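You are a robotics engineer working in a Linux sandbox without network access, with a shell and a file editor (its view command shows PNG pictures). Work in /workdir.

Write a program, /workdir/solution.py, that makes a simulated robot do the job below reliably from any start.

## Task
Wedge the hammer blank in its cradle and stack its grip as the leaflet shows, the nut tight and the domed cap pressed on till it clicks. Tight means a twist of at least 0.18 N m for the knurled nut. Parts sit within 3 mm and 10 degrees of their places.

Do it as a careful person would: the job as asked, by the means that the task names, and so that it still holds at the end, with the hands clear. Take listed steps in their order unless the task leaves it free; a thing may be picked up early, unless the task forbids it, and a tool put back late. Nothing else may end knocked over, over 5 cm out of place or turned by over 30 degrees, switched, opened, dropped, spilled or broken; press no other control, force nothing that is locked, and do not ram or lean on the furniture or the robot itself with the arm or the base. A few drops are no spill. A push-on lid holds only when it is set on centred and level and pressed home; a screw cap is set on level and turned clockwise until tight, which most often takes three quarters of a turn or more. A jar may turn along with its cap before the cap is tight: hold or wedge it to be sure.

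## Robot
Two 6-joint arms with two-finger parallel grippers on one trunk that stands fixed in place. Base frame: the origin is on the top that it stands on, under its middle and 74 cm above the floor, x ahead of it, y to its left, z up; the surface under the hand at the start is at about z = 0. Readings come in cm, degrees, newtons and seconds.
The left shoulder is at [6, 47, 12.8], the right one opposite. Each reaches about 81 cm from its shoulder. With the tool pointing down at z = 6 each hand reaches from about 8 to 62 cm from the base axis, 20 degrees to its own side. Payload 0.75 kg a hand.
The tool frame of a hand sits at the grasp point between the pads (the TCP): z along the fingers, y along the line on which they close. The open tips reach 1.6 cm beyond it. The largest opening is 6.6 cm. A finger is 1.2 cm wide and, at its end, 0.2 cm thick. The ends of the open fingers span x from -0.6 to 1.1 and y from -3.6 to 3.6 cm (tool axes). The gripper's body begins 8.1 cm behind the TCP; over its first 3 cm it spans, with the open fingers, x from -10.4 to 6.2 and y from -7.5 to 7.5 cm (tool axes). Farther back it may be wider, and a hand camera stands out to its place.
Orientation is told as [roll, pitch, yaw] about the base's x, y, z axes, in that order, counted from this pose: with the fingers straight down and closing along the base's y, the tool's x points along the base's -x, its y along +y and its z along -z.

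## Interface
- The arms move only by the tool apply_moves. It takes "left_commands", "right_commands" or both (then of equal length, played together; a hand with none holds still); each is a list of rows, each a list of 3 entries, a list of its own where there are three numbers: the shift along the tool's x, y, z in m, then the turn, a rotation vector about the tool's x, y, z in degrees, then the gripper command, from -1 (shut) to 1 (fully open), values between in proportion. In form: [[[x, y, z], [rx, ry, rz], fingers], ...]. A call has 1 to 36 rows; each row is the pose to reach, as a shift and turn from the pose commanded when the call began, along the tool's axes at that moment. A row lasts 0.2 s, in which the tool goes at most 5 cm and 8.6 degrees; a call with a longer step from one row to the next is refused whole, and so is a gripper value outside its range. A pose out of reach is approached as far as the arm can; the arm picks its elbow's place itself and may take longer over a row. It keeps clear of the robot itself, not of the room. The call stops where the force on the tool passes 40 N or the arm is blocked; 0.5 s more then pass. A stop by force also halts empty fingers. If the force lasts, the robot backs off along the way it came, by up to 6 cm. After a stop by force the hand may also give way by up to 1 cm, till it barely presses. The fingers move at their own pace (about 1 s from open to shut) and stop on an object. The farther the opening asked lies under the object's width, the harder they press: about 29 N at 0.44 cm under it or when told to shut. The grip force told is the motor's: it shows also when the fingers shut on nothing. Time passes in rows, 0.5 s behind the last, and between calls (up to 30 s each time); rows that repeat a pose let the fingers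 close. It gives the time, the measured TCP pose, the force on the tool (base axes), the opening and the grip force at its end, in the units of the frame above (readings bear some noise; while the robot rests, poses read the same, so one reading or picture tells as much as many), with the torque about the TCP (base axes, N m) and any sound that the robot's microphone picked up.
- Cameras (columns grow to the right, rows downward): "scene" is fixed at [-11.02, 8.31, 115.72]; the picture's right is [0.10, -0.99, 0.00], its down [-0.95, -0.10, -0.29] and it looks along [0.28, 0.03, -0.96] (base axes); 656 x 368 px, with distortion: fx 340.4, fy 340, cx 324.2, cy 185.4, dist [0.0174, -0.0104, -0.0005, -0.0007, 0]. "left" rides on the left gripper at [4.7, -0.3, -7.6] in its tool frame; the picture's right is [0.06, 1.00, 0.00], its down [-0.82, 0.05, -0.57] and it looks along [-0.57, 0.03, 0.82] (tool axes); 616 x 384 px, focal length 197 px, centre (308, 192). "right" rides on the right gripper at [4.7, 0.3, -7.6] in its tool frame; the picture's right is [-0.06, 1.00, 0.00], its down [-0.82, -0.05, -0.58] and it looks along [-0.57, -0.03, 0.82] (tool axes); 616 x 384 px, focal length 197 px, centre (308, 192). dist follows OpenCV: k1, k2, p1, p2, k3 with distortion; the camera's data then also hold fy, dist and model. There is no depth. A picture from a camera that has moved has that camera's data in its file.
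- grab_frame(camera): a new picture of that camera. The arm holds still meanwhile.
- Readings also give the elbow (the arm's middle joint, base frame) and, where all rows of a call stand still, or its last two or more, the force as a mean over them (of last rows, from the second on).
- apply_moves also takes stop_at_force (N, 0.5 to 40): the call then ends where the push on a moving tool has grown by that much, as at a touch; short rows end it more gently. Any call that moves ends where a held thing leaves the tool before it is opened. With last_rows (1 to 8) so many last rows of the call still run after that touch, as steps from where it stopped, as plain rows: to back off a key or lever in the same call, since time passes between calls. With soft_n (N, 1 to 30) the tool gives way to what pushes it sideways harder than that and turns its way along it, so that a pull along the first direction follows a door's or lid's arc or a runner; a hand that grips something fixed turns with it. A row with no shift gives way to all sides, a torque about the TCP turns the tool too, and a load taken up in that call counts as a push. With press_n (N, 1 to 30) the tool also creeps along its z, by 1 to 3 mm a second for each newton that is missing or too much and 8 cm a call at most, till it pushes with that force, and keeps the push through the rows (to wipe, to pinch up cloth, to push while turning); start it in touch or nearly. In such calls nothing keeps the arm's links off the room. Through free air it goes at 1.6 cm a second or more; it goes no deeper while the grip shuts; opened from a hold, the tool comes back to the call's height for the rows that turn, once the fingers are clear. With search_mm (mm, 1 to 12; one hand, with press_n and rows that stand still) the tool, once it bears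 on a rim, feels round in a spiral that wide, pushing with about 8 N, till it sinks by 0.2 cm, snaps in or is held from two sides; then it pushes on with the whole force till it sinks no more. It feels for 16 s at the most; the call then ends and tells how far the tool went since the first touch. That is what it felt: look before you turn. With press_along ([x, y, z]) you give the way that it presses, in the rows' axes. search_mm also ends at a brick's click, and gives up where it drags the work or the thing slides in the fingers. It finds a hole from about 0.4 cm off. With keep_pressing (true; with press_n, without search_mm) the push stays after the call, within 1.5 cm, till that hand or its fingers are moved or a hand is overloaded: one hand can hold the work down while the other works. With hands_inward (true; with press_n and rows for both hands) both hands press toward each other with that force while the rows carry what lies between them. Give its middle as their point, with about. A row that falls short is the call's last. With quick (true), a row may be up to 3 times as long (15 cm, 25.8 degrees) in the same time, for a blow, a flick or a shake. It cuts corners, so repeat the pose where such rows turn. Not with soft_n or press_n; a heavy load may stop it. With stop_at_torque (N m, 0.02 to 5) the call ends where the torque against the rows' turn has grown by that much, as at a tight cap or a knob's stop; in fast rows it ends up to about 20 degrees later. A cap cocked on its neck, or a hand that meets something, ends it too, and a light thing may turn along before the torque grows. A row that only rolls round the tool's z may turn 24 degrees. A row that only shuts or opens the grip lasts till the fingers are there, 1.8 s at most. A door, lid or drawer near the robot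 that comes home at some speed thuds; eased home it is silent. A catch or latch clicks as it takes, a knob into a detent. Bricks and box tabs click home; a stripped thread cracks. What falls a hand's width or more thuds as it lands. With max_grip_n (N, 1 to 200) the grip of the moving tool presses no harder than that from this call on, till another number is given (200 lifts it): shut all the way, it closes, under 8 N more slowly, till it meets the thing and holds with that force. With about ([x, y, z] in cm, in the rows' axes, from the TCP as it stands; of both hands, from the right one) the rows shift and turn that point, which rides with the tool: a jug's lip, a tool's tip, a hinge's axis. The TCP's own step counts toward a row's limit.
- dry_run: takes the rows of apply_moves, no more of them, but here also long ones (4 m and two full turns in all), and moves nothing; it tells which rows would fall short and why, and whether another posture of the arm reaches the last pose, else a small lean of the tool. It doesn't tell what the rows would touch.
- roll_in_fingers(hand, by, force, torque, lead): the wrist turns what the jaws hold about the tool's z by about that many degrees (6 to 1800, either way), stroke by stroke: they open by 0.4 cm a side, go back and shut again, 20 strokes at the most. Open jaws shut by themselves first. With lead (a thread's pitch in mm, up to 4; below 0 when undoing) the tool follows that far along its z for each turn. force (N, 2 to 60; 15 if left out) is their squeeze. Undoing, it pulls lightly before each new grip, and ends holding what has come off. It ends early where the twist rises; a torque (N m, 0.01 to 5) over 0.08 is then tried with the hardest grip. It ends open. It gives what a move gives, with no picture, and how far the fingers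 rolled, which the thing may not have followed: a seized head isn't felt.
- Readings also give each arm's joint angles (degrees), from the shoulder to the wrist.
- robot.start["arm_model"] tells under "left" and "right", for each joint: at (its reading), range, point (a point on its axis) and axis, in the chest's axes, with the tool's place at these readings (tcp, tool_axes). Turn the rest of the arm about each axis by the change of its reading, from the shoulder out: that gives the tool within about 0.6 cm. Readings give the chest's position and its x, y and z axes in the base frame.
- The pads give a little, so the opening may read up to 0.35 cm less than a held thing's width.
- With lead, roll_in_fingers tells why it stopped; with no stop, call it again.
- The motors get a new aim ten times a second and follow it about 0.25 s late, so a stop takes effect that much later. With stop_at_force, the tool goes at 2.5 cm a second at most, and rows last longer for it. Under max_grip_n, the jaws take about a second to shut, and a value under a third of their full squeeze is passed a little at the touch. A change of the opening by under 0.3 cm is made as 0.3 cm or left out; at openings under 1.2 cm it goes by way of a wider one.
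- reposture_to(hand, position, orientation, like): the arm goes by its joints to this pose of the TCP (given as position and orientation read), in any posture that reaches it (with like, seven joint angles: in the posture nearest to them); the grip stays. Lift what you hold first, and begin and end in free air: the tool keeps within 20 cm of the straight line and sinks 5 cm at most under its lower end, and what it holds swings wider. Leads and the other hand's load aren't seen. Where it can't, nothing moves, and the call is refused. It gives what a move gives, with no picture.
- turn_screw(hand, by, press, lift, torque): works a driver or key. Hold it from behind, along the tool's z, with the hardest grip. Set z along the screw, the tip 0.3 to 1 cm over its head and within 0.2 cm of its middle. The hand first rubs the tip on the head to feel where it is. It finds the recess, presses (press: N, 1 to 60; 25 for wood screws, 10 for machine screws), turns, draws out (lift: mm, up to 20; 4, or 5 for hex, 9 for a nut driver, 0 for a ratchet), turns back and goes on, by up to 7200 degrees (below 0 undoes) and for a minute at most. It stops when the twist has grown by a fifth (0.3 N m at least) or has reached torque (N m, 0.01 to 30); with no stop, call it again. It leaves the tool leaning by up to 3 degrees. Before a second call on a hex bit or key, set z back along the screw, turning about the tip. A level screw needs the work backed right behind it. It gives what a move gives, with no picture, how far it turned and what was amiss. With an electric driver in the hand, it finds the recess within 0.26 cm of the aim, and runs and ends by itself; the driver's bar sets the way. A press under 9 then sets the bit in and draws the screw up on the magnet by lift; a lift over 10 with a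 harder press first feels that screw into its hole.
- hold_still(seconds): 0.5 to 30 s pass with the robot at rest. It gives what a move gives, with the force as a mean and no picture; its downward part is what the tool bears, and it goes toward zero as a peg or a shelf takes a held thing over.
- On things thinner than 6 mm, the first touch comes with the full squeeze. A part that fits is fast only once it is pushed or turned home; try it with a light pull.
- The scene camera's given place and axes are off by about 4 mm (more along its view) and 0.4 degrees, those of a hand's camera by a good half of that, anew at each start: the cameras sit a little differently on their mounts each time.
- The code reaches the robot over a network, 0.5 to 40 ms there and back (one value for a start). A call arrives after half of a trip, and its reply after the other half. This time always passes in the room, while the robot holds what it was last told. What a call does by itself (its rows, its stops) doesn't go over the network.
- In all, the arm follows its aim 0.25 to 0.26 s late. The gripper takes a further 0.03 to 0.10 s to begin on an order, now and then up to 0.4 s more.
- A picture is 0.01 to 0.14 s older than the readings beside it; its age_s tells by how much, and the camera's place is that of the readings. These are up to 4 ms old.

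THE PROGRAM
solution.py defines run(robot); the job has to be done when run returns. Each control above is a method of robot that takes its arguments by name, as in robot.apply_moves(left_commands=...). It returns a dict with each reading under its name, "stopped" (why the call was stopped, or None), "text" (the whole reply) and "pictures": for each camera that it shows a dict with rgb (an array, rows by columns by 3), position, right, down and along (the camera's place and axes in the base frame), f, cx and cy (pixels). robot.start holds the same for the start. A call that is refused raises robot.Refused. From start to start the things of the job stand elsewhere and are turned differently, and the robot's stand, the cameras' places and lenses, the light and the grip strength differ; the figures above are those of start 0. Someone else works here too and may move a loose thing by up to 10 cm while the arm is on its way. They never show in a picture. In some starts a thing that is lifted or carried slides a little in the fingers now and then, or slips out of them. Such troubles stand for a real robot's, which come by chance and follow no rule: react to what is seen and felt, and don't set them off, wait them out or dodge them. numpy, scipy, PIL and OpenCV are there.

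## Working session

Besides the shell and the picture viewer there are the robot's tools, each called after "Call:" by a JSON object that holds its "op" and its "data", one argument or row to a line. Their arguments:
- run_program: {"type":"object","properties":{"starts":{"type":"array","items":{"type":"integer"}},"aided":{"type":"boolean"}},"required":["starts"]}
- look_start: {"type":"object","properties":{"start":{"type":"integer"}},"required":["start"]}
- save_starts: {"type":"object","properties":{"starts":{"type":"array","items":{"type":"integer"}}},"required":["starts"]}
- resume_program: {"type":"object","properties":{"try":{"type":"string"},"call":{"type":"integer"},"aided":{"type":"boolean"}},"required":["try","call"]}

Start 0 reads:
time: 0.0
left_position: [31.05, 40.28, 25.04]
left_orientation: [0.3, 1.0, -0.1]
left_wrist_force: [-0.7, 0.3, -0.1]
left_moment: [0.01, -0.03, 0.0]
left_grip_width: 6.59
left_grip_force: 0.1
left_joint angles: [15.0, -18.0, 0.0, 104.6, 0.0, 94.6, 14.8]
left_elbow: [2.52, 47.91, 43.18]
right_position: [39.48, -47.0, 20.22]
right_orientation: [-0.1, 1.1, 0.3]
right_wrist_force: [-0.6, -0.2, -0.4]
right_moment: [-0.04, 0.06, 0.02]
right_grip_width: 6.59
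right_grip_force: 0.0
right_joint angles: [0.1, -3.7, 0.0, 99.3, -0.1, 85.5, -0.3]
right_elbow: [10.01, -47.0, 43.1]
chest position: [0.01, -0.01, 12.81]
chest axes: [[1.0, 0.0, 0.0], [0.0, 1.0, 0.0], [0.0, 0.0, 1.0]]
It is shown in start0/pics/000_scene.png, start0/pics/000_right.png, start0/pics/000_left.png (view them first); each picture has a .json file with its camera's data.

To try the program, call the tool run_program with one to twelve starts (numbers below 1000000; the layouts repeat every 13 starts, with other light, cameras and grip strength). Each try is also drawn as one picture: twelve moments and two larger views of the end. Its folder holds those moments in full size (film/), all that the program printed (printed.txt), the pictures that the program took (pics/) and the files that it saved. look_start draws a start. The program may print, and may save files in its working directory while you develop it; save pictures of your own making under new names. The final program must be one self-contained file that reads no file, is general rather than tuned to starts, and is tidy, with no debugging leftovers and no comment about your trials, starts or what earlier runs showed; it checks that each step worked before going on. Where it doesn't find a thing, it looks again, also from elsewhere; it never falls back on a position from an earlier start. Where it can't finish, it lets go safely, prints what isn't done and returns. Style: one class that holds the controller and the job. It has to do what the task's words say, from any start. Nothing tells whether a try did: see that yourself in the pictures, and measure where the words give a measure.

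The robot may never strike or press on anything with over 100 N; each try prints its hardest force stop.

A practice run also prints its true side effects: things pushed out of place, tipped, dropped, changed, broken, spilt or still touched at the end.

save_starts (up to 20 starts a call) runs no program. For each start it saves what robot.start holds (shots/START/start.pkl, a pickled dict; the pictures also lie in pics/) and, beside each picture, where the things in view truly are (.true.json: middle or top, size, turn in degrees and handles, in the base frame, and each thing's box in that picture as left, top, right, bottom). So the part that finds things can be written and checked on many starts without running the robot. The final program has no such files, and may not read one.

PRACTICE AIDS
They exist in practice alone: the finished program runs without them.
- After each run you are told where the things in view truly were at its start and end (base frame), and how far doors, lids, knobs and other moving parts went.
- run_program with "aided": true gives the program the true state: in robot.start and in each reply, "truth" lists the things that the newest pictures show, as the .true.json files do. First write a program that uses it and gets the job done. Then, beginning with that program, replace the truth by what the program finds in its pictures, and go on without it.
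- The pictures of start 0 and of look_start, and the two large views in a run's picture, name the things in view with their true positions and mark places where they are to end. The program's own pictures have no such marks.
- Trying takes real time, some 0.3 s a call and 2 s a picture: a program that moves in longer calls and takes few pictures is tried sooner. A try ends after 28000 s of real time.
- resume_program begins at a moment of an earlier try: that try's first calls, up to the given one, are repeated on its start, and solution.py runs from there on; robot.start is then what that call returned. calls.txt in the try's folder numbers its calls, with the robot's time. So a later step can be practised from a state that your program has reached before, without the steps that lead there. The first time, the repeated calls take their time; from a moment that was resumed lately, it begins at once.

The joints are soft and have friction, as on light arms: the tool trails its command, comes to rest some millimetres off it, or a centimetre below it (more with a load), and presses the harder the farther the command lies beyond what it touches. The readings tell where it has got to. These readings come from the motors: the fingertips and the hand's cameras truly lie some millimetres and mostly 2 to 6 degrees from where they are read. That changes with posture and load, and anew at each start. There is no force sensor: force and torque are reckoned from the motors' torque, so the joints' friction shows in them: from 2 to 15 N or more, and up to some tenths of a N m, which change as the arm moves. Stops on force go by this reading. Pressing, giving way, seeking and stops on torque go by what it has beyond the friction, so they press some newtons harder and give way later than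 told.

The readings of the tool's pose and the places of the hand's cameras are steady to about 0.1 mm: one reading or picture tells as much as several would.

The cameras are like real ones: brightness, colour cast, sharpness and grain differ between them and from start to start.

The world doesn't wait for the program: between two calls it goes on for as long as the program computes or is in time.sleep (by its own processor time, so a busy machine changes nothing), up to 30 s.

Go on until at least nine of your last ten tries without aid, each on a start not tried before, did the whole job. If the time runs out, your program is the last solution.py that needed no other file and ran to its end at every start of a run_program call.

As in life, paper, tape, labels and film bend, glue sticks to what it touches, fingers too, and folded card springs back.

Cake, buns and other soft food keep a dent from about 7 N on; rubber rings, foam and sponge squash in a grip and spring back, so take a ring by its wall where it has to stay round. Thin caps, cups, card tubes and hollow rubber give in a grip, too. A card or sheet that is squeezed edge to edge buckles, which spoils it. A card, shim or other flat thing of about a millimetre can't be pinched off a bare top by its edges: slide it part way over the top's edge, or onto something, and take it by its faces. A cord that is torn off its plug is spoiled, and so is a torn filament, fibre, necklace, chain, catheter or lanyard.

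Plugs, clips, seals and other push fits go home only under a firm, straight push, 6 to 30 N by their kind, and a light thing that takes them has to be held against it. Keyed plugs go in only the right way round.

```bash
cd /workdir; ls -laR . | head -50; cat start0/pics/*.json; nproc; free -g; python3 -V; pip list 2>/dev/null
```

```text
.:
total 16
drwxr-xr-x  4 agent agent 4096 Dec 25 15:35 .
drwxr-xr-x 22 root  root  4096 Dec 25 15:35 ..
drwxr-xr-x  2 agent agent 4096 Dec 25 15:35 pics
drwxr-xr-x  3 agent agent 4096 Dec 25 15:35 start0

./pics:
total 8
drwxr-xr-x 2 agent agent 4096 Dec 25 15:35 .
drwxr-xr-x 4 agent agent 4096 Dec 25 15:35 ..

./start0:
total 12
drwxr-xr-x 3 agent agent 4096 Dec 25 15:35 .
drwxr-xr-x 4 agent agent 4096 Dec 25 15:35 ..
drwxr-xr-x 2 agent agent 4096 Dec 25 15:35 pics

./start0/pics:
total 916
drwxr-xr-x 2 agent agent   4096 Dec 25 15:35 .
drwxr-xr-x 3 agent agent   4096 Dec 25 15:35 ..
-rw-r--r-- 1 agent agent    195 Jan  1  1970 000_left.json
-rw-r--r-- 1 agent agent 298735 Jan  1  1970 000_left.png
-rw-r--r-- 1 agent agent    198 Jan  1  1970 000_right.json
-rw-r--r-- 1 agent agent 242687 Jan  1  1970 000_right.png
-rw-r--r-- 1 agent agent    275 Jan  1  1970 000_scene.json
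-rw-r--r-- 1 agent agent 372485 Jan  1  1970 000_scene.png
{"position": [26.49, 40.01, 32.77], "right": [-0.0592, 0.9982, 0.0066], "down": [0.8275, 0.0453, 0.5596], "along": [0.5583, 0.0386, -0.8287], "f": 196.9, "cx": 308.0, "cy": 192.0, "age_s": 0.047}{"position": [34.93, -46.72, 27.85], "right": [0.0533, 0.9986, -0.0029], "down": [0.8285, -0.0426, 0.5583], "along": [0.5574, -0.0322, -0.8297], "f": 196.9, "cx": 308.0, "cy": 192.0, "age_s": 0.052}{"position": [-11.02, 8.31, 115.72], "right": [0.1041, -0.9946, 0.0], "down": [-0.953, -0.0998, -0.2861], "along": [0.2845, 0.0298, -0.9582], "f": 340.4, "cx": 324.2, "cy": 185.4, "fy": 340.0, "dist": [0.0174, -0.0104, -0.0005, -0.0007, 0], "model": "radial", "age_s": 0.084}2
               total        used        free      shared  buff/cache   available
Mem:               3           0           3           0           0           3
Swap:              0           0           0
Python 3.13.15
```

View /workdir/start0/pics/000_scene.png

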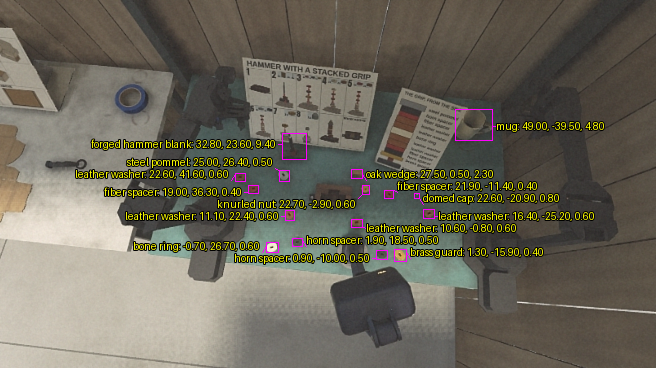

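View /workdir/start0/pics/000_right.png

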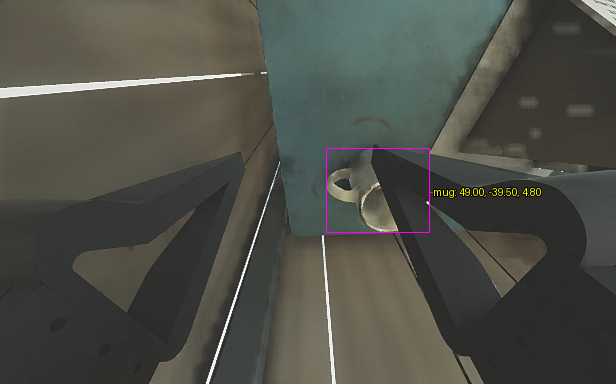

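View /workdir/start0/pics/000_left.png

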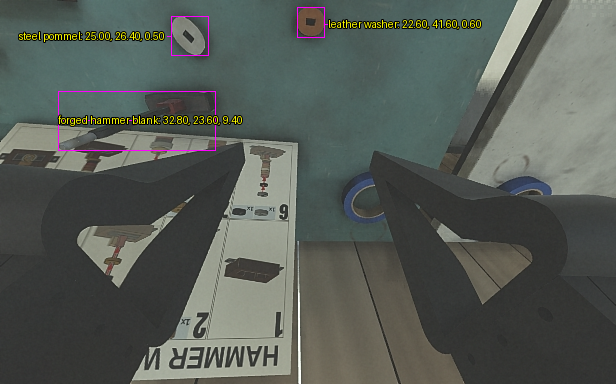

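Call:
{"op": "save_starts", "data": {
  "starts": [0,1,2,3,4,5,6,7,8,9,10,11,12]
}}

```text
shots/0: start.pkl, pics/000_scene.true.json, pics/000_right.true.json, pics/000_left.true.json
shots/1: start.pkl, pics/000_scene.true.json, pics/000_right.true.json, pics/000_left.true.json
shots/2: start.pkl, pics/000_scene.true.json, pics/000_right.true.json, pics/000_left.true.json
shots/3: start.pkl, pics/000_scene.true.json, pics/000_right.true.json, pics/000_left.true.json
shots/4: start.pkl, pics/000_scene.true.json, pics/000_right.true.json, pics/000_left.true.json
shots/5: start.pkl, pics/000_scene.true.json, pics/000_right.true.json, pics/000_left.true.json
shots/6: start.pkl, pics/000_scene.true.json, pics/000_right.true.json, pics/000_left.true.json
shots/7: start.pkl, pics/000_scene.true.json, pics/000_right.true.json, pics/000_left.true.json
shots/8: start.pkl, pics/000_scene.true.json, pics/000_right.true.json, pics/000_left.true.json
shots/9: start.pkl, pics/000_scene.true.json, pics/000_right.true.json, pics/000_left.true.json
shots/10: start.pkl, pics/000_scene.true.json, pics/000_right.true.json, pics/000_left.true.json
shots/11: start.pkl, pics/000_scene.true.json, pics/000_right.true.json, pics/000_left.true.json
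shots/12: start.pkl, pics/000_scene.true.json, pics/000_right.true.json, pics/000_left.true.json
```

```bash
cd /workdir; ls -R shots/0; cat shots/0/pics/000_scene.true.json; python3 -c "
import pickle
d=pickle.load(open('shots/0/start.pkl','rb'))
for k,v in d.items():
    if k=='pictures':
        for c,p in v.items(): print(c,{a:(b if a!='rgb' else b.shape) for a,b in p.items()})
    else: print(k,':',v)
"; python3 -c "
import cv2,scipy,numpy,PIL;print(cv2.__version__,scipy.__version__,numpy.__version__,PIL.__version__)"; python3 -c "import matplotlib"; python3 -c "import torch"; python3 -c "import sklearn"; which gcc g++
```

```text
shots/0:
pics
start.pkl

shots/0/pics:
000_left.json
000_left.png
000_left.true.json
000_right.json
000_right.png
000_right.true.json
000_scene.json
000_scene.png
000_scene.true.json
{"time_s": 0.0, "things": [{"name": "forged hammer blank", "centre": [32.8, 23.6, 9.4], "size": [8.5, 2.6, 18.8], "yaw": -85.0, "tilt": 0, "foot_top_z": [0.0, 18.8], "box": [282, 133, 306, 159]}, {"name": "oak wedge", "centre": [27.5, 0.5, 2.3], "size": [3.6, 1.6, 4.6], "yaw": -88.0, "tilt": 0, "foot_top_z": [0.0, 4.6], "box": [351, 169, 362, 178]}, {"name": "brass guard", "centre": [1.3, -15.9, 0.4], "size": [4.0, 3.0, 0.8], "yaw": -136.0, "tilt": 0, "foot_top_z": [0.0, 0.8], "box": [394, 249, 406, 261]}, {"name": "horn spacer", "centre": [1.9, 18.5, 0.5], "size": [3.2, 2.6, 1.0], "yaw": -65.0, "tilt": 0, "foot_top_z": [0.0, 1.0], "box": [292, 238, 302, 246]}, {"name": "fiber spacer", "centre": [21.9, -11.4, 0.4], "size": [3.2, 2.6, 0.8], "yaw": -127.0, "tilt": 0, "foot_top_z": [0.0, 0.8], "box": [384, 190, 393, 198]}, {"name": "leather washer", "centre": [22.6, 41.6, 0.6], "size": [3.4, 2.7, 1.1], "yaw": -90.0, "tilt": 0, "foot_top_z": [0.0, 1.1], "box": [235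, 173, 245, 181]}, {"name": "leather washer", "centre": [10.6, -0.8, 0.6], "size": [3.4, 2.7, 1.1], "yaw": -78.0, "tilt": 0, "foot_top_z": [0.0, 1.1], "box": [351, 219, 362, 227]}, {"name": "bone ring", "centre": [-0.7, 26.7, 0.6], "size": [3.6, 2.9, 1.2], "yaw": -66.0, "tilt": 0, "foot_top_z": [0.0, 1.2], "box": [266, 242, 278, 252]}, {"name": "leather washer", "centre": [16.4, -25.2, 0.6], "size": [3.4, 2.7, 1.1], "yaw": -62.0, "tilt": 0, "foot_top_z": [0.0, 1.1], "box": [423, 209, 434, 218]}, {"name": "leather washer", "centre": [11.1, 22.4, 0.6], "size": [3.4, 2.7, 1.1], "yaw": -142.0, "tilt": 0, "foot_top_z": [0.0, 1.1], "box": [285, 210, 294, 220]}, {"name": "fiber spacer", "centre": [19.0, 36.3, 0.4], "size": [3.2, 2.6, 0.8], "yaw": -75.0, "tilt": 0, "foot_top_z": [0.0, 0.8], "box": [248, 185, 258, 193]}, {"name": "horn spacer", "centre": [0.9, -10.0, 0.5], "size": [3.2, 2.6, 1.0], "yaw": -97.0, "tilt": 0, "foot_top_z": [0.0, 1.0], "box": [376, 250, 387, 259]}, {"name": "steel pommel", "centre": [25.0, 26.4, 0.5], "size": [4.0, 3.2, 1.0], "yaw": -134.0, "tilt": 0, "foot_top_z": [0.0, 1.0], "box": [279, 170, 289, 181]}, {"name": "knurled nut", "centre": [22.7, -2.9, 0.6], "size": [2.7, 2.7, 1.2], "yaw": -61.0, "tilt": 0, "foot_top_z": [0.0, 1.2], "box": [362, 185, 369, 194]}, {"name": "domed cap", "centre": [22.6, -20.9, 0.8], "size": [1.6, 1.6, 1.6], "yaw": -70.0, "tilt": 0, "foot_top_z": [0.0, 1.6], "box": [414, 193, 419, 198]}, {"name": "mug", "centre": [49.0, -39.5, 4.8], "size": [11.6, 7.8, 9.5], "yaw": -99.0, "tilt": 0, "foot_top_z": [0.0, 9.5], "handles": [[48.2, -44.8, 5.6]], "box": [455, 109, 492, 140]}]}stopped : None
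text : time: 0.0
left_position: [31.05, 40.28, 25.04]
left_orientation: [0.3, 1.0, -0.1]
left_wrist_force: [-0.7, 0.3, -0.1]
left_moment: [0.01, -0.03, 0.0]
left_grip_width: 6.59
left_grip_force: 0.1
left_joint angles: [15.0, -18.0, 0.0, 104.6, 0.0, 94.6, 14.8]
left_elbow: [2.52, 47.91, 43.18]
right_position: [39.48, -47.0, 20.22]
right_orientation: [-0.1, 1.1, 0.3]
right_wrist_force: [-0.6, -0.2, -0.4]
right_moment: [-0.04, 0.06, 0.02]
right_grip_width: 6.59
right_grip_force: 0.0
right_joint angles: [0.1, -3.7, 0.0, 99.3, -0.1, 85.5, -0.3]
right_elbow: [10.01, -47.0, 43.1]
chest position: [0.01, -0.01, 12.81]
chest axes: [[1.0, 0.0, 0.0], [0.0, 1.0, 0.0], [0.0, 0.0, 1.0]]
time : 0.0
left_position : [31.05, 40.28, 25.04]
left_orientation : [0.3, 1.0, -0.1]
left_wrist_force : [-0.7, 0.3, -0.1]
left_moment : [0.01, -0.03, 0.0]
left_grip_width : 6.59
left_grip_force : 0.1
left_joint angles : [15.0, -18.0, 0.0, 104.6, 0.0, 94.6, 14.8]
left_elbow : [2.52, 47.91, 43.18]
right_position : [39.48, -47.0, 20.22]
right_orientation : [-0.1, 1.1, 0.3]
right_wrist_force : [-0.6, -0.2, -0.4]
right_moment : [-0.04, 0.06, 0.02]
right_grip_width : 6.59
right_grip_force : 0.0
right_joint angles : [0.1, -3.7, 0.0, 99.3, -0.1, 85.5, -0.3]
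right_elbow : [10.01, -47.0, 43.1]
chest position : [0.01, -0.01, 12.81]
chest axes : [[1.0, 0.0, 0.0], [0.0, 1.0, 0.0], [0.0, 0.0, 1.0]]
scene {'position': array([-11.02,   8.31, 115.72]), 'right': array([ 0.1041, -0.9946,  0.    ]), 'down': array([-0.953 , -0.0998, -0.2861]), 'along': array([ 0.2845,  0.0298, -0.9582]), 'f': 340.4, 'cx': 324.2, 'cy': 185.4, 'fy': 340.0, 'dist': array([ 0.0174, -0.0104, -0.0005, -0.0007,  0.    ]), 'model': 'radial', 'age_s': 0.084, 'rgb': (368, 656, 3)}
right {'position': array([ 34.93, -46.72,  27.85]), 'right': array([ 0.0533,  0.9986, -0.0029]), 'down': array([ 0.8285, -0.0426,  0.5583]), 'along': array([ 0.5574, -0.0322, -0.8297]), 'f': 196.9, 'cx': 308.0, 'cy': 192.0, 'age_s': 0.052, 'rgb': (384, 616, 3)}
left {'position': array([26.49, 40.01, 32.77]), 'right': array([-0.0592,  0.9982,  0.0066]), 'down': array([0.8275, 0.0453, 0.5596]), 'along': array([ 0.5583,  0.0386, -0.8287]), 'f': 196.9, 'cx': 308.0, 'cy': 192.0, 'age_s': 0.047, 'rgb': (384, 616, 3)}
arm_model : {'left': {'at': [15.01, -18.04, 0.0, 104.57, -0.03, 94.57, 14.85], 'range': [[-175.0, 175.0], [-104.0, 70.0], [0.0, 0.0], [2.0, 178.0], [-175.0, 175.0], [-105.0, 126.0], [-175.0, 175.0]], 'point': [[6.0, 47.0, -4.8], [6.0, 47.0, 0.0], [6.0, 47.0, 0.0], [2.49, 47.94, 30.37], [21.78, 42.77, 31.59], [31.42, 40.18, 32.19], [31.23, 40.24, 21.72]], 'axis': [[0.0, 0.0, -1.0], [0.2591, 0.9659, 0.0], [0.0, 0.0, 0.0], [0.2591, 0.9659, 0.0], [-0.9641, 0.2586, -0.0606], [0.259, 0.9659, 0.0006], [0.0182, -0.0055, 0.9998]], 'slides': [False, False, False, False, False, False, False], 'tcp': [31.06, 40.29, 12.22], 'tool_axes': [[-0.9998, 0.002, 0.0174], [0.0021, 1.0, 0.0054], [-0.0174, 0.0055, -0.9998]]}, 'right': {'at': [0.07, -3.69, 0.0, 99.3, -0.1, 85.51, -0.27], 'range': [[-175.0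, 175.0], [-104.0, 70.0], [0.0, 0.0], [2.0, 178.0], [-175.0, 175.0], [-105.0, 126.0], [-175.0, 175.0]], 'point': [[6.0, -47.0, -4.8], [6.0, -47.0, 0.0], [6.0, -47.0, 0.0], [10.01, -47.0, 30.32], [29.92, -46.97, 28.37], [39.87, -46.96, 27.39], [39.66, -46.98, 16.92]], 'axis': [[0.0, 0.0, 1.0], [-0.0012, 1.0, 0.0], [0.0, 0.0, 0.0], [-0.0012, 1.0, 0.0], [0.9952, 0.0012, -0.0978], [-0.0013, 1.0, -0.0018], [-0.0196, -0.0018, -0.9998]], 'slides': [False, False, False, False, False, False, False], 'tcp': [39.49, -47.0, 7.42], 'tool_axes': [[-0.9998, -0.0051, 0.0188], [-0.0052, 1.0, -0.0017], [-0.0188, -0.0018, -0.9998]]}}
4.12.0 1.16.1 2.3.5 12.3.0Traceback (most recent call last):
  File "<string>", line 1, in <module>
    import matplotlib
ModuleNotFoundError: No module named 'matplotlib'
Traceback (most recent call last):
  File "<string>", line 1, in <module>
    import torch
ModuleNotFoundError: No module named 'torch'
Traceback (most recent call last):
  File "<string>", line 1, in <module>
    import sklearn
ModuleNotFoundError: No module named 'sklearn'
which: no gcc in (/usr/local/sbin:/usr/local/bin:/usr/sbin:/usr/bin:/sbin:/bin)
which: no g++ in (/usr/local/sbin:/usr/local/bin:/usr/sbin:/usr/bin:/sbin:/bin)
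```

```bash
cd /workdir; mkdir -p tmp; cat > tmp/m.py <<'E'
import pickle,cv2,numpy as np,json
ims=[]
for s in range(13):
    d=pickle.load(open(f'shots/{s}/start.pkl','rb'))
    ims.append(d['pictures']['scene']['rgb'][:,:,::-1])
    cv2.imwrite(f'tmp/s{s}.png',cv2.resize(ims[-1],None,fx=2.5,fy=2.5,interpolation=cv2.INTER_CUBIC))
    print(s,d['left_position'],d['right_position'],d['chest position'],d['pictures']['scene']['position'],d['pictures']['scene']['along'],d['pictures']['scene']['f'])
    for t in json.load(open(f'shots/{s}/pics/000_scene.true.json'))['things']:
        print('   ',t['name'],t['centre'],t['size'],t['yaw'],t['tilt'])
ims.append(ims[0]*0);ims.append(ims[0]*0)
cv2.imwrite('tmp/all.png',np.vstack([np.hstack(ims[i*3:i*3+3]) for i in range(5)]))
E
python3 tmp/m.py
```

```text
0 [31.05, 40.28, 25.04] [39.48, -47.0, 20.22] [0.01, -0.01, 12.81] [-11.02   8.31 115.72] [ 0.2845  0.0298 -0.9582] 340.4
    forged hammer blank [32.8, 23.6, 9.4] [8.5, 2.6, 18.8] -85.0 0
    oak wedge [27.5, 0.5, 2.3] [3.6, 1.6, 4.6] -88.0 0
    brass guard [1.3, -15.9, 0.4] [4.0, 3.0, 0.8] -136.0 0
    horn spacer [1.9, 18.5, 0.5] [3.2, 2.6, 1.0] -65.0 0
    fiber spacer [21.9, -11.4, 0.4] [3.2, 2.6, 0.8] -127.0 0
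    leather washer [22.6, 41.6, 0.6] [3.4, 2.7, 1.1] -90.0 0
    leather washer [10.6, -0.8, 0.6] [3.4, 2.7, 1.1] -78.0 0
    bone ring [-0.7, 26.7, 0.6] [3.6, 2.9, 1.2] -66.0 0
    leather washer [16.4, -25.2, 0.6] [3.4, 2.7, 1.1] -62.0 0
    leather washer [11.1, 22.4, 0.6] [3.4, 2.7, 1.1] -142.0 0
    fiber spacer [19.0, 36.3, 0.4] [3.2, 2.6, 0.8] -75.0 0
    horn spacer [0.9, -10.0, 0.5] [3.2, 2.6, 1.0] -97.0 0
    steel pommel [25.0, 26.4, 0.5] [4.0, 3.2, 1.0] -134.0 0
    knurled nut [22.7, -2.9, 0.6] [2.7, 2.7, 1.2] -61.0 0
    domed cap [22.6, -20.9, 0.8] [1.6, 1.6, 1.6] -70.0 0
    mug [49.0, -39.5, 4.8] [11.6, 7.8, 9.5] -99.0 0
1 [29.58, 29.64, 34.83] [39.48, -46.96, 20.22] [-0.0, 0.0, 12.79] [-13.93 -25.14 108.68] [ 0.2985  0.1178 -0.9471] 383.7
    forged hammer blank [34.4, 19.9, 9.4] [8.5, 2.6, 18.8] -107.0 0
    oak wedge [19.0, -22.1, 2.3] [3.6, 1.6, 4.6] -70.0 0
    brass guard [2.0, -26.2, 0.4] [4.0, 3.0, 0.8] -84.0 0
    horn spacer [12.4, 10.2, 0.5] [3.2, 2.6, 1.0] -86.0 0
    fiber spacer [27.5, -25.6, 0.4] [3.2, 2.6, 0.8] -128.0 0
    leather washer [28.9, 24.5, 0.6] [3.4, 2.7, 1.1] -84.0 0
    leather washer [7.4, -21.9, 0.6] [3.4, 2.7, 1.1] -70.0 0
    bone ring [1.0, 26.6, 0.6] [3.6, 2.9, 1.2] -62.0 0
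    leather washer [24.5, -35.7, 0.6] [3.4, 2.7, 1.1] -76.0 0
    leather washer [4.8, 10.4, 0.6] [3.4, 2.7, 1.1] -107.0 0
    fiber spacer [16.4, 32.6, 0.4] [3.2, 2.6, 0.8] -93.0 0
    horn spacer [7.0, -27.9, 0.5] [3.2, 2.6, 1.0] -77.0 0
    steel pommel [22.5, 28.7, 0.5] [4.0, 3.2, 1.0] -65.0 0
    knurled nut [13.2, -21.8, 0.6] [2.7, 2.7, 1.2] -116.0 0
    domed cap [29.3, -21.0, 0.8] [1.6, 1.6, 1.6] -110.0 0
    mug [49.0, -49.5, 4.8] [11.6, 7.8, 9.5] -99.0 0
2 [30.63, 38.27, 31.33] [39.47, -47.01, 20.19] [0.01, -0.0, 12.79] [ -9.49  24.16 110.74] [ 0.2053 -0.1172 -0.9717] 387.9
    forged hammer blank [25.9, 16.5, 9.4] [8.5, 2.6, 18.8] -80.0 0
    oak wedge [33.9, -8.0, 2.3] [3.6, 1.6, 4.6] -89.0 0
    brass guard [8.8, -33.3, 0.4] [4.0, 3.0, 0.8] -145.0 0
    horn spacer [0.2, 10.4, 0.5] [3.2, 2.6, 1.0] -102.0 0
    fiber spacer [20.0, -19.2, 0.4] [3.2, 2.6, 0.8] -107.0 0
    leather washer [26.2, 30.7, 0.6] [3.4, 2.7, 1.1] -67.0 0
    leather washer [2.6, -17.8, 0.6] [3.4, 2.7, 1.1] -37.0 0
    bone ring [10.1, 30.4, 0.6] [3.6, 2.9, 1.2] -87.0 0
    leather washer [8.8, -20.0, 0.6] [3.4, 2.7, 1.1] -69.0 0
    leather washer [17.4, 19.6, 0.6] [3.4, 2.7, 1.1] -81.0 0
    fiber spacer [20.1, 28.8, 0.4] [3.2, 2.6, 0.8] -70.0 0
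    horn spacer [21.3, -25.5, 0.5] [3.2, 2.6, 1.0] -44.0 0
    steel pommel [2.0, 28.8, 0.5] [4.0, 3.2, 1.0] -100.0 0
    knurled nut [11.6, -9.1, 0.6] [2.7, 2.7, 1.2] -59.0 0
    domed cap [14.9, -14.4, 0.8] [1.6, 1.6, 1.6] -84.0 0
    mug [49.0, -44.5, 4.8] [11.6, 7.8, 9.5] -99.0 0
3 [33.98, 44.82, 25.94] [39.46, -46.85, 20.21] [0.01, 0.02, 12.82] [-10.36  -0.12  64.11] [ 0.3623 -0.0078 -0.932 ] 265.4
    forged hammer blank [23.1, 23.9, 9.4] [8.5, 2.6, 18.8] -91.0 0
    oak wedge [33.9, -8.3, 2.3] [3.6, 1.6, 4.6] -127.0 0
    brass guard [-3.1, -29.1, 0.4] [4.0, 3.0, 0.8] -116.0 0
    horn spacer [3.3, 11.4, 0.5] [3.2, 2.6, 1.0] -57.0 0
    fiber spacer [7.0, -22.2, 0.4] [3.2, 2.6, 0.8] -58.0 0
    leather washer [6.6, 21.1, 0.6] [3.4, 2.7, 1.1] -86.0 0
    leather washer [9.4, -9.1, 0.6] [3.4, 2.7, 1.1] -44.0 0
    bone ring [-1.2, 23.8, 0.6] [3.6, 2.9, 1.2] -72.0 0
    leather washer [7.8, -34.2, 0.6] [3.4, 2.7, 1.1] -71.0 0
    leather washer [12.3, 17.0, 0.6] [3.4, 2.7, 1.1] -95.0 0
    fiber spacer [5.7, 34.4, 0.4] [3.2, 2.6, 0.8] -52.0 0
    horn spacer [1.4, -17.0, 0.5] [3.2, 2.6, 1.0] -116.0 0
    steel pommel [28.9, 15.6, 0.5] [4.0, 3.2, 1.0] -87.0 0
    knurled nut [17.9, -22.4, 0.6] [2.7, 2.7, 1.2] -108.0 0
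    domed cap [21.5, -28.6, 0.8] [1.6, 1.6, 1.6] -107.0 0
    mug [49.0, -49.5, 4.8] [11.6, 7.8, 9.5] -99.0 0
4 [30.87, 42.74, 26.95] [39.48, -46.99, 20.23] [-0.0, 0.01, 12.8] [-48.3   58.29  70.7 ] [ 0.5788 -0.574  -0.5793] 498.4
    forged hammer blank [27.2, 24.1, 9.4] [8.5, 2.6, 18.8] -89.0 0
    oak wedge [28.5, -13.6, 2.3] [3.6, 1.6, 4.6] -110.0 0
    brass guard [7.3, -32.8, 0.4] [4.0, 3.0, 0.8] -115.0 0
    horn spacer [11.7, 9.7, 0.5] [3.2, 2.6, 1.0] -113.0 0
    fiber spacer [20.7, -22.4, 0.4] [3.2, 2.6, 0.8] -110.0 0
    leather washer [26.8, 40.1, 0.6] [3.4, 2.7, 1.1] -124.0 0
    leather washer [5.9, -19.9, 0.6] [3.4, 2.7, 1.1] -70.0 0
    bone ring [7.1, 29.0, 0.6] [3.6, 2.9, 1.2] -79.0 0
    leather washer [13.8, -33.1, 0.6] [3.4, 2.7, 1.1] -60.0 0
    leather washer [5.2, 8.9, 0.6] [3.4, 2.7, 1.1] -134.0 0
    fiber spacer [11.8, 29.6, 0.4] [3.2, 2.6, 0.8] -92.0 0
    horn spacer [17.8, -15.5, 0.5] [3.2, 2.6, 1.0] -94.0 0
    steel pommel [17.6, 28.2, 0.5] [4.0, 3.2, 1.0] -94.0 0
    knurled nut [3.1, -14.6, 0.6] [2.7, 2.7, 1.2] -92.0 0
    domed cap [19.9, -27.2, 0.8] [1.6, 1.6, 1.6] -65.0 0
    mug [49.0, -44.5, 4.8] [11.6, 7.8, 9.5] -99.0 0
5 [33.72, 46.98, 24.22] [39.44, -46.9, 20.2] [0.0, 0.0, 12.8] [ -9.92  22.95 113.22] [ 0.2493 -0.1227 -0.9606] 345.9
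    forged hammer blank [31.3, 12.5, 9.4] [8.5, 2.6, 18.8] -74.0 0
    oak wedge [14.0, -12.5, 2.3] [3.6, 1.6, 4.6] -121.0 0
    brass guard [2.7, -29.9, 0.4] [4.0, 3.0, 0.8] -109.0 0
    horn spacer [8.7, 22.1, 0.5] [3.2, 2.6, 1.0] -66.0 0
    fiber spacer [10.0, -22.9, 0.4] [3.2, 2.6, 0.8] -122.0 0
    leather washer [22.0, 19.9, 0.6] [3.4, 2.7, 1.1] -143.0 0
    leather washer [5.3, -10.6, 0.6] [3.4, 2.7, 1.1] -63.0 0
    bone ring [1.6, 13.5, 0.6] [3.6, 2.9, 1.2] -96.0 0
    leather washer [10.1, -32.8, 0.6] [3.4, 2.7, 1.1] -95.0 0
    leather washer [8.6, 4.8, 0.6] [3.4, 2.7, 1.1] -87.0 0
    fiber spacer [7.1, 30.1, 0.4] [3.2, 2.6, 0.8] -104.0 0
    horn spacer [21.3, -33.1, 0.5] [3.2, 2.6, 1.0] -91.0 0
    steel pommel [16.1, 25.7, 0.5] [4.0, 3.2, 1.0] -82.0 0
    knurled nut [19.2, -16.3, 0.6] [2.7, 2.7, 1.2] -95.0 0
    domed cap [21.7, -28.1, 0.8] [1.6, 1.6, 1.6] -113.0 0
    mug [49.0, -49.5, 4.8] [11.6, 7.8, 9.5] -99.0 0
6 [30.88, 36.49, 24.27] [39.47, -46.92, 20.23] [0.0, -0.0, 12.82] [-35.38  61.91  66.67] [ 0.5192 -0.6236 -0.5844] 495.2
    forged hammer blank [25.6, 14.0, 9.4] [8.5, 2.6, 18.8] -68.0 0
    oak wedge [16.4, -20.3, 2.3] [3.6, 1.6, 4.6] -130.0 0
    brass guard [2.7, -33.5, 0.4] [4.0, 3.0, 0.8] -121.0 0
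    horn spacer [7.7, 4.5, 0.5] [3.2, 2.6, 1.0] -52.0 0
    fiber spacer [6.5, -20.8, 0.4] [3.2, 2.6, 0.8] -124.0 0
    leather washer [20.3, 33.2, 0.6] [3.4, 2.7, 1.1] -92.0 0
    leather washer [14.4, -14.1, 0.6] [3.4, 2.7, 1.1] -35.0 0
    bone ring [1.1, 19.2, 0.6] [3.6, 2.9, 1.2] -65.0 0
    leather washer [8.8, -30.6, 0.6] [3.4, 2.7, 1.1] -81.0 0
    leather washer [16.1, 17.6, 0.6] [3.4, 2.7, 1.1] -130.0 0
    fiber spacer [7.6, 33.8, 0.4] [3.2, 2.6, 0.8] -94.0 0
    horn spacer [20.5, -26.1, 0.5] [3.2, 2.6, 1.0] -79.0 0
    steel pommel [15.9, 26.1, 0.5] [4.0, 3.2, 1.0] -115.0 0
    domed cap [29.3, -21.2, 0.8] [1.6, 1.6, 1.6] -109.0 0
    mug [49.0, -49.5, 4.8] [11.6, 7.8, 9.5] -99.0 0
    grip chart [44.4, -25.3, 13.3] [20.0, 19.3, 26.5] -102.0 0
7 [37.77, 42.86, 24.62] [39.5, -46.95, 20.19] [-0.0, -0.01, 12.8] [-21.34 -22.07 109.9 ] [ 0.3755  0.1091 -0.9204] 413.0
    forged hammer blank [29.4, 23.2, 9.4] [8.5, 2.6, 18.8] -107.0 0
    oak wedge [22.3, -25.1, 2.3] [3.6, 1.6, 4.6] -69.0 0
    brass guard [1.7, -31.6, 0.4] [4.0, 3.0, 0.8] -79.0 0
    horn spacer [4.4, 10.4, 0.5] [3.2, 2.6, 1.0] -49.0 0
    fiber spacer [27.1, -20.6, 0.4] [3.2, 2.6, 0.8] -114.0 0
    leather washer [22.4, 29.2, 0.6] [3.4, 2.7, 1.1] -99.0 0
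    leather washer [9.8, -21.5, 0.6] [3.4, 2.7, 1.1] -90.0 0
    leather washer [20.2, -34.4, 0.6] [3.4, 2.7, 1.1] -88.0 0
    leather washer [16.6, 16.7, 0.6] [3.4, 2.7, 1.1] -89.0 0
    horn spacer [11.6, -26.3, 0.5] [3.2, 2.6, 1.0] -91.0 0
    steel pommel [19.0, 22.9, 0.5] [4.0, 3.2, 1.0] -101.0 0
    knurled nut [16.6, -21.6, 0.6] [2.7, 2.7, 1.2] -116.0 0
    domed cap [27.1, -27.2, 0.8] [1.6, 1.6, 1.6] -91.0 0
    mug [49.0, -49.5, 4.8] [11.6, 7.8, 9.5] -99.0 0
    grip chart [47.0, -27.8, 13.3] [20.0, 19.3, 26.5] -69.0 0
    masking tape [49.0, 45.5, 1.3] [11.2, 11.2, 2.5] -81.0 0
8 [32.51, 42.98, 26.86] [28.84, 0.86, 20.84] [0.01, -0.01, 12.8] [-48.64  57.52  70.64] [ 0.5683 -0.5318 -0.6278] 484.7
    forged hammer blank [25.5, 27.1, 9.4] [8.5, 2.6, 18.8] -64.0 0
    oak wedge [19.1, -13.4, 2.3] [3.6, 1.6, 4.6] -57.0 0
    brass guard [0.4, -34.7, 0.4] [4.0, 3.0, 0.8] -140.0 0
    horn spacer [3.1, 9.6, 0.5] [3.2, 2.6, 1.0] -92.0 0
    fiber spacer [6.6, -12.3, 0.4] [3.2, 2.6, 0.8] -94.0 0
    leather washer [-2.2, 33.1, 0.6] [3.4, 2.7, 1.1] -116.0 0
    leather washer [9.7, -18.9, 0.6] [3.4, 2.7, 1.1] -78.0 0
    bone ring [-4.5, 23.6, 0.6] [3.6, 2.9, 1.2] -79.0 0
    leather washer [17.8, -25.1, 0.6] [3.4, 2.7, 1.1] -82.0 0
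    leather washer [10.0, 16.0, 0.6] [3.4, 2.7, 1.1] -80.0 0
    fiber spacer [14.4, 33.2, 0.4] [3.2, 2.6, 0.8] -83.0 0
    horn spacer [-3.3, -11.7, 0.5] [3.2, 2.6, 1.0] -71.0 0
    steel pommel [9.5, 28.9, 0.5] [4.0, 3.2, 1.0] -93.0 0
    knurled nut [13.2, -13.3, 0.6] [2.7, 2.7, 1.2] -77.0 0
    domed cap [23.9, -21.9, 0.8] [1.6, 1.6, 1.6] -102.0 0
    leaflet [44.3, 12.8, 13.3] [42.0, 19.3, 26.5] -91.0 0
9 [31.44, 48.12, 30.66] [39.43, -46.97, 20.2] [0.02, 0.01, 12.82] [-13.36  27.06 114.03] [ 0.287  -0.1274 -0.9494] 359.4
    forged hammer blank [32.4, 31.1, 9.4] [8.5, 2.6, 18.8] -71.0 0
    oak wedge [32.6, -6.5, 2.3] [3.6, 1.6, 4.6] -105.0 0
    brass guard [13.1, -33.0, 0.4] [4.0, 3.0, 0.8] -135.0 0
    horn spacer [1.3, 18.5, 0.5] [3.2, 2.6, 1.0] -102.0 0
    fiber spacer [28.2, -13.4, 0.4] [3.2, 2.6, 0.8] -82.0 0
    leather washer [23.0, 40.6, 0.6] [3.4, 2.7, 1.1] -121.0 0
    leather washer [16.9, -4.8, 0.6] [3.4, 2.7, 1.1] -72.0 0
    bone ring [5.3, 33.2, 0.6] [3.6, 2.9, 1.2] -53.0 0
    leather washer [3.3, -22.3, 0.6] [3.4, 2.7, 1.1] -111.0 0
    leather washer [13.5, 21.5, 0.6] [3.4, 2.7, 1.1] -129.0 0
    fiber spacer [18.0, 46.9, 0.4] [3.2, 2.6, 0.8] -96.0 0
    horn spacer [0.1, -9.1, 0.5] [3.2, 2.6, 1.0] -51.0 0
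    steel pommel [24.2, 24.8, 0.5] [4.0, 3.2, 1.0] -70.0 0
    knurled nut [10.7, -4.7, 0.6] [2.7, 2.7, 1.2] -104.0 0
    domed cap [20.9, -13.9, 0.8] [1.6, 1.6, 1.6] -111.0 0
    mug [49.0, -39.5, 4.8] [11.6, 7.8, 9.5] -99.0 0
10 [33.34, 35.37, 25.92] [28.77, 0.72, 21.71] [0.01, 0.0, 12.8] [-29.97  57.43  79.29] [ 0.3943 -0.5948 -0.7006] 498.4
    forged hammer blank [24.4, 27.1, 9.4] [8.5, 2.6, 18.8] -100.0 0
    oak wedge [21.5, -14.3, 2.3] [3.6, 1.6, 4.6] -120.0 0
    brass guard [-0.9, -35.3, 0.4] [4.0, 3.0, 0.8] -134.0 0
    horn spacer [12.1, 10.2, 0.5] [3.2, 2.6, 1.0] -104.0 0
    fiber spacer [25.8, -21.8, 0.4] [3.2, 2.6, 0.8] -63.0 0
    leather washer [15.6, 30.6, 0.6] [3.4, 2.7, 1.1] -119.0 0
    leather washer [1.7, -15.6, 0.6] [3.4, 2.7, 1.1] -71.0 0
    bone ring [-2.4, 13.8, 0.6] [3.6, 2.9, 1.2] -104.0 0
    leather washer [21.4, -37.6, 0.6] [3.4, 2.7, 1.1] -94.0 0
    leather washer [19.0, 11.2, 0.6] [3.4, 2.7, 1.1] -97.0 0
    fiber spacer [8.7, 20.3, 0.4] [3.2, 2.6, 0.8] -51.0 0
    horn spacer [8.5, -26.9, 0.5] [3.2, 2.6, 1.0] -88.0 0
    steel pommel [17.3, 23.6, 0.5] [4.0, 3.2, 1.0] -82.0 0
    knurled nut [19.8, -23.9, 0.6] [2.7, 2.7, 1.2] -86.0 0
    domed cap [25.8, -27.0, 0.8] [1.6, 1.6, 1.6] -61.0 0
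    leaflet [39.1, 14.0, 13.3] [42.0, 19.3, 26.5] -89.0 0
11 [33.48, 38.74, 31.92] [39.47, -47.02, 20.24] [0.0, 0.01, 12.8] [ -9.94  -3.27 112.43] [ 0.2551  0.0396 -0.9661] 459.3
    forged hammer blank [33.3, 28.1, 9.4] [8.5, 2.6, 18.8] -118.0 0
    oak wedge [28.8, -3.5, 2.3] [3.6, 1.6, 4.6] -109.0 0
    brass guard [1.8, -21.7, 0.4] [4.0, 3.0, 0.8] -137.0 0
    horn spacer [6.1, 9.1, 0.5] [3.2, 2.6, 1.0] -110.0 0
    fiber spacer [27.0, -13.9, 0.4] [3.2, 2.6, 0.8] -91.0 0
    leather washer [25.9, 24.7, 0.6] [3.4, 2.7, 1.1] -70.0 0
    leather washer [13.1, -14.9, 0.6] [3.4, 2.7, 1.1] -95.0 0
    bone ring [-3.1, 21.5, 0.6] [3.6, 2.9, 1.2] -69.0 0
    leather washer [24.1, -22.6, 0.6] [3.4, 2.7, 1.1] -69.0 0
    leather washer [22.7, 13.6, 0.6] [3.4, 2.7, 1.1] -133.0 0
    fiber spacer [3.2, 34.7, 0.4] [3.2, 2.6, 0.8] -91.0 0
    horn spacer [8.0, -23.6, 0.5] [3.2, 2.6, 1.0] -69.0 0
    steel pommel [22.0, 32.4, 0.5] [4.0, 3.2, 1.0] -92.0 0
    knurled nut [20.1, -12.6, 0.6] [2.7, 2.7, 1.2] -92.0 0
    domed cap [25.5, -28.9, 0.8] [1.6, 1.6, 1.6] -59.0 0
    mug [49.0, -44.5, 4.8] [11.6, 7.8, 9.5] -99.0 0
12 [33.38, 36.57, 25.99] [39.49, -47.05, 20.25] [0.0, 0.01, 12.8] [-12.55  -6.82 113.04] [ 0.2251  0.0021 -0.9743] 414.2
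    forged hammer blank [33.3, 21.7, 9.4] [8.5, 2.6, 18.8] -76.0 0
    oak wedge [31.3, -11.1, 2.3] [3.6, 1.6, 4.6] -57.0 0
    brass guard [-0.1, -27.8, 0.4] [4.0, 3.0, 0.8] -155.0 0
    horn spacer [9.0, 7.8, 0.5] [3.2, 2.6, 1.0] -47.0 0
    fiber spacer [15.8, -18.8, 0.4] [3.2, 2.6, 0.8] -95.0 0
    leather washer [8.4, 25.0, 0.6] [3.4, 2.7, 1.1] -111.0 0
    leather washer [8.7, -18.2, 0.6] [3.4, 2.7, 1.1] -88.0 0
    bone ring [-0.2, 25.5, 0.6] [3.6, 2.9, 1.2] -69.0 0
    leather washer [8.0, -28.9, 0.6] [3.4, 2.7, 1.1] -120.0 0
    leather washer [2.4, 11.6, 0.6] [3.4, 2.7, 1.1] -84.0 0
    fiber spacer [19.9, 28.7, 0.4] [3.2, 2.6, 0.8] -92.0 0
    horn spacer [9.7, -34.6, 0.5] [3.2, 2.6, 1.0] -103.0 0
    steel pommel [14.9, 26.7, 0.5] [4.0, 3.2, 1.0] -80.0 0
    knurled nut [21.9, -13.5, 0.6] [2.7, 2.7, 1.2] -108.0 0
    domed cap [22.0, -25.5, 0.8] [1.6, 1.6, 1.6] -120.0 0
    mug [49.0, -49.5, 4.8] [11.6, 7.8, 9.5] -99.0 0
```

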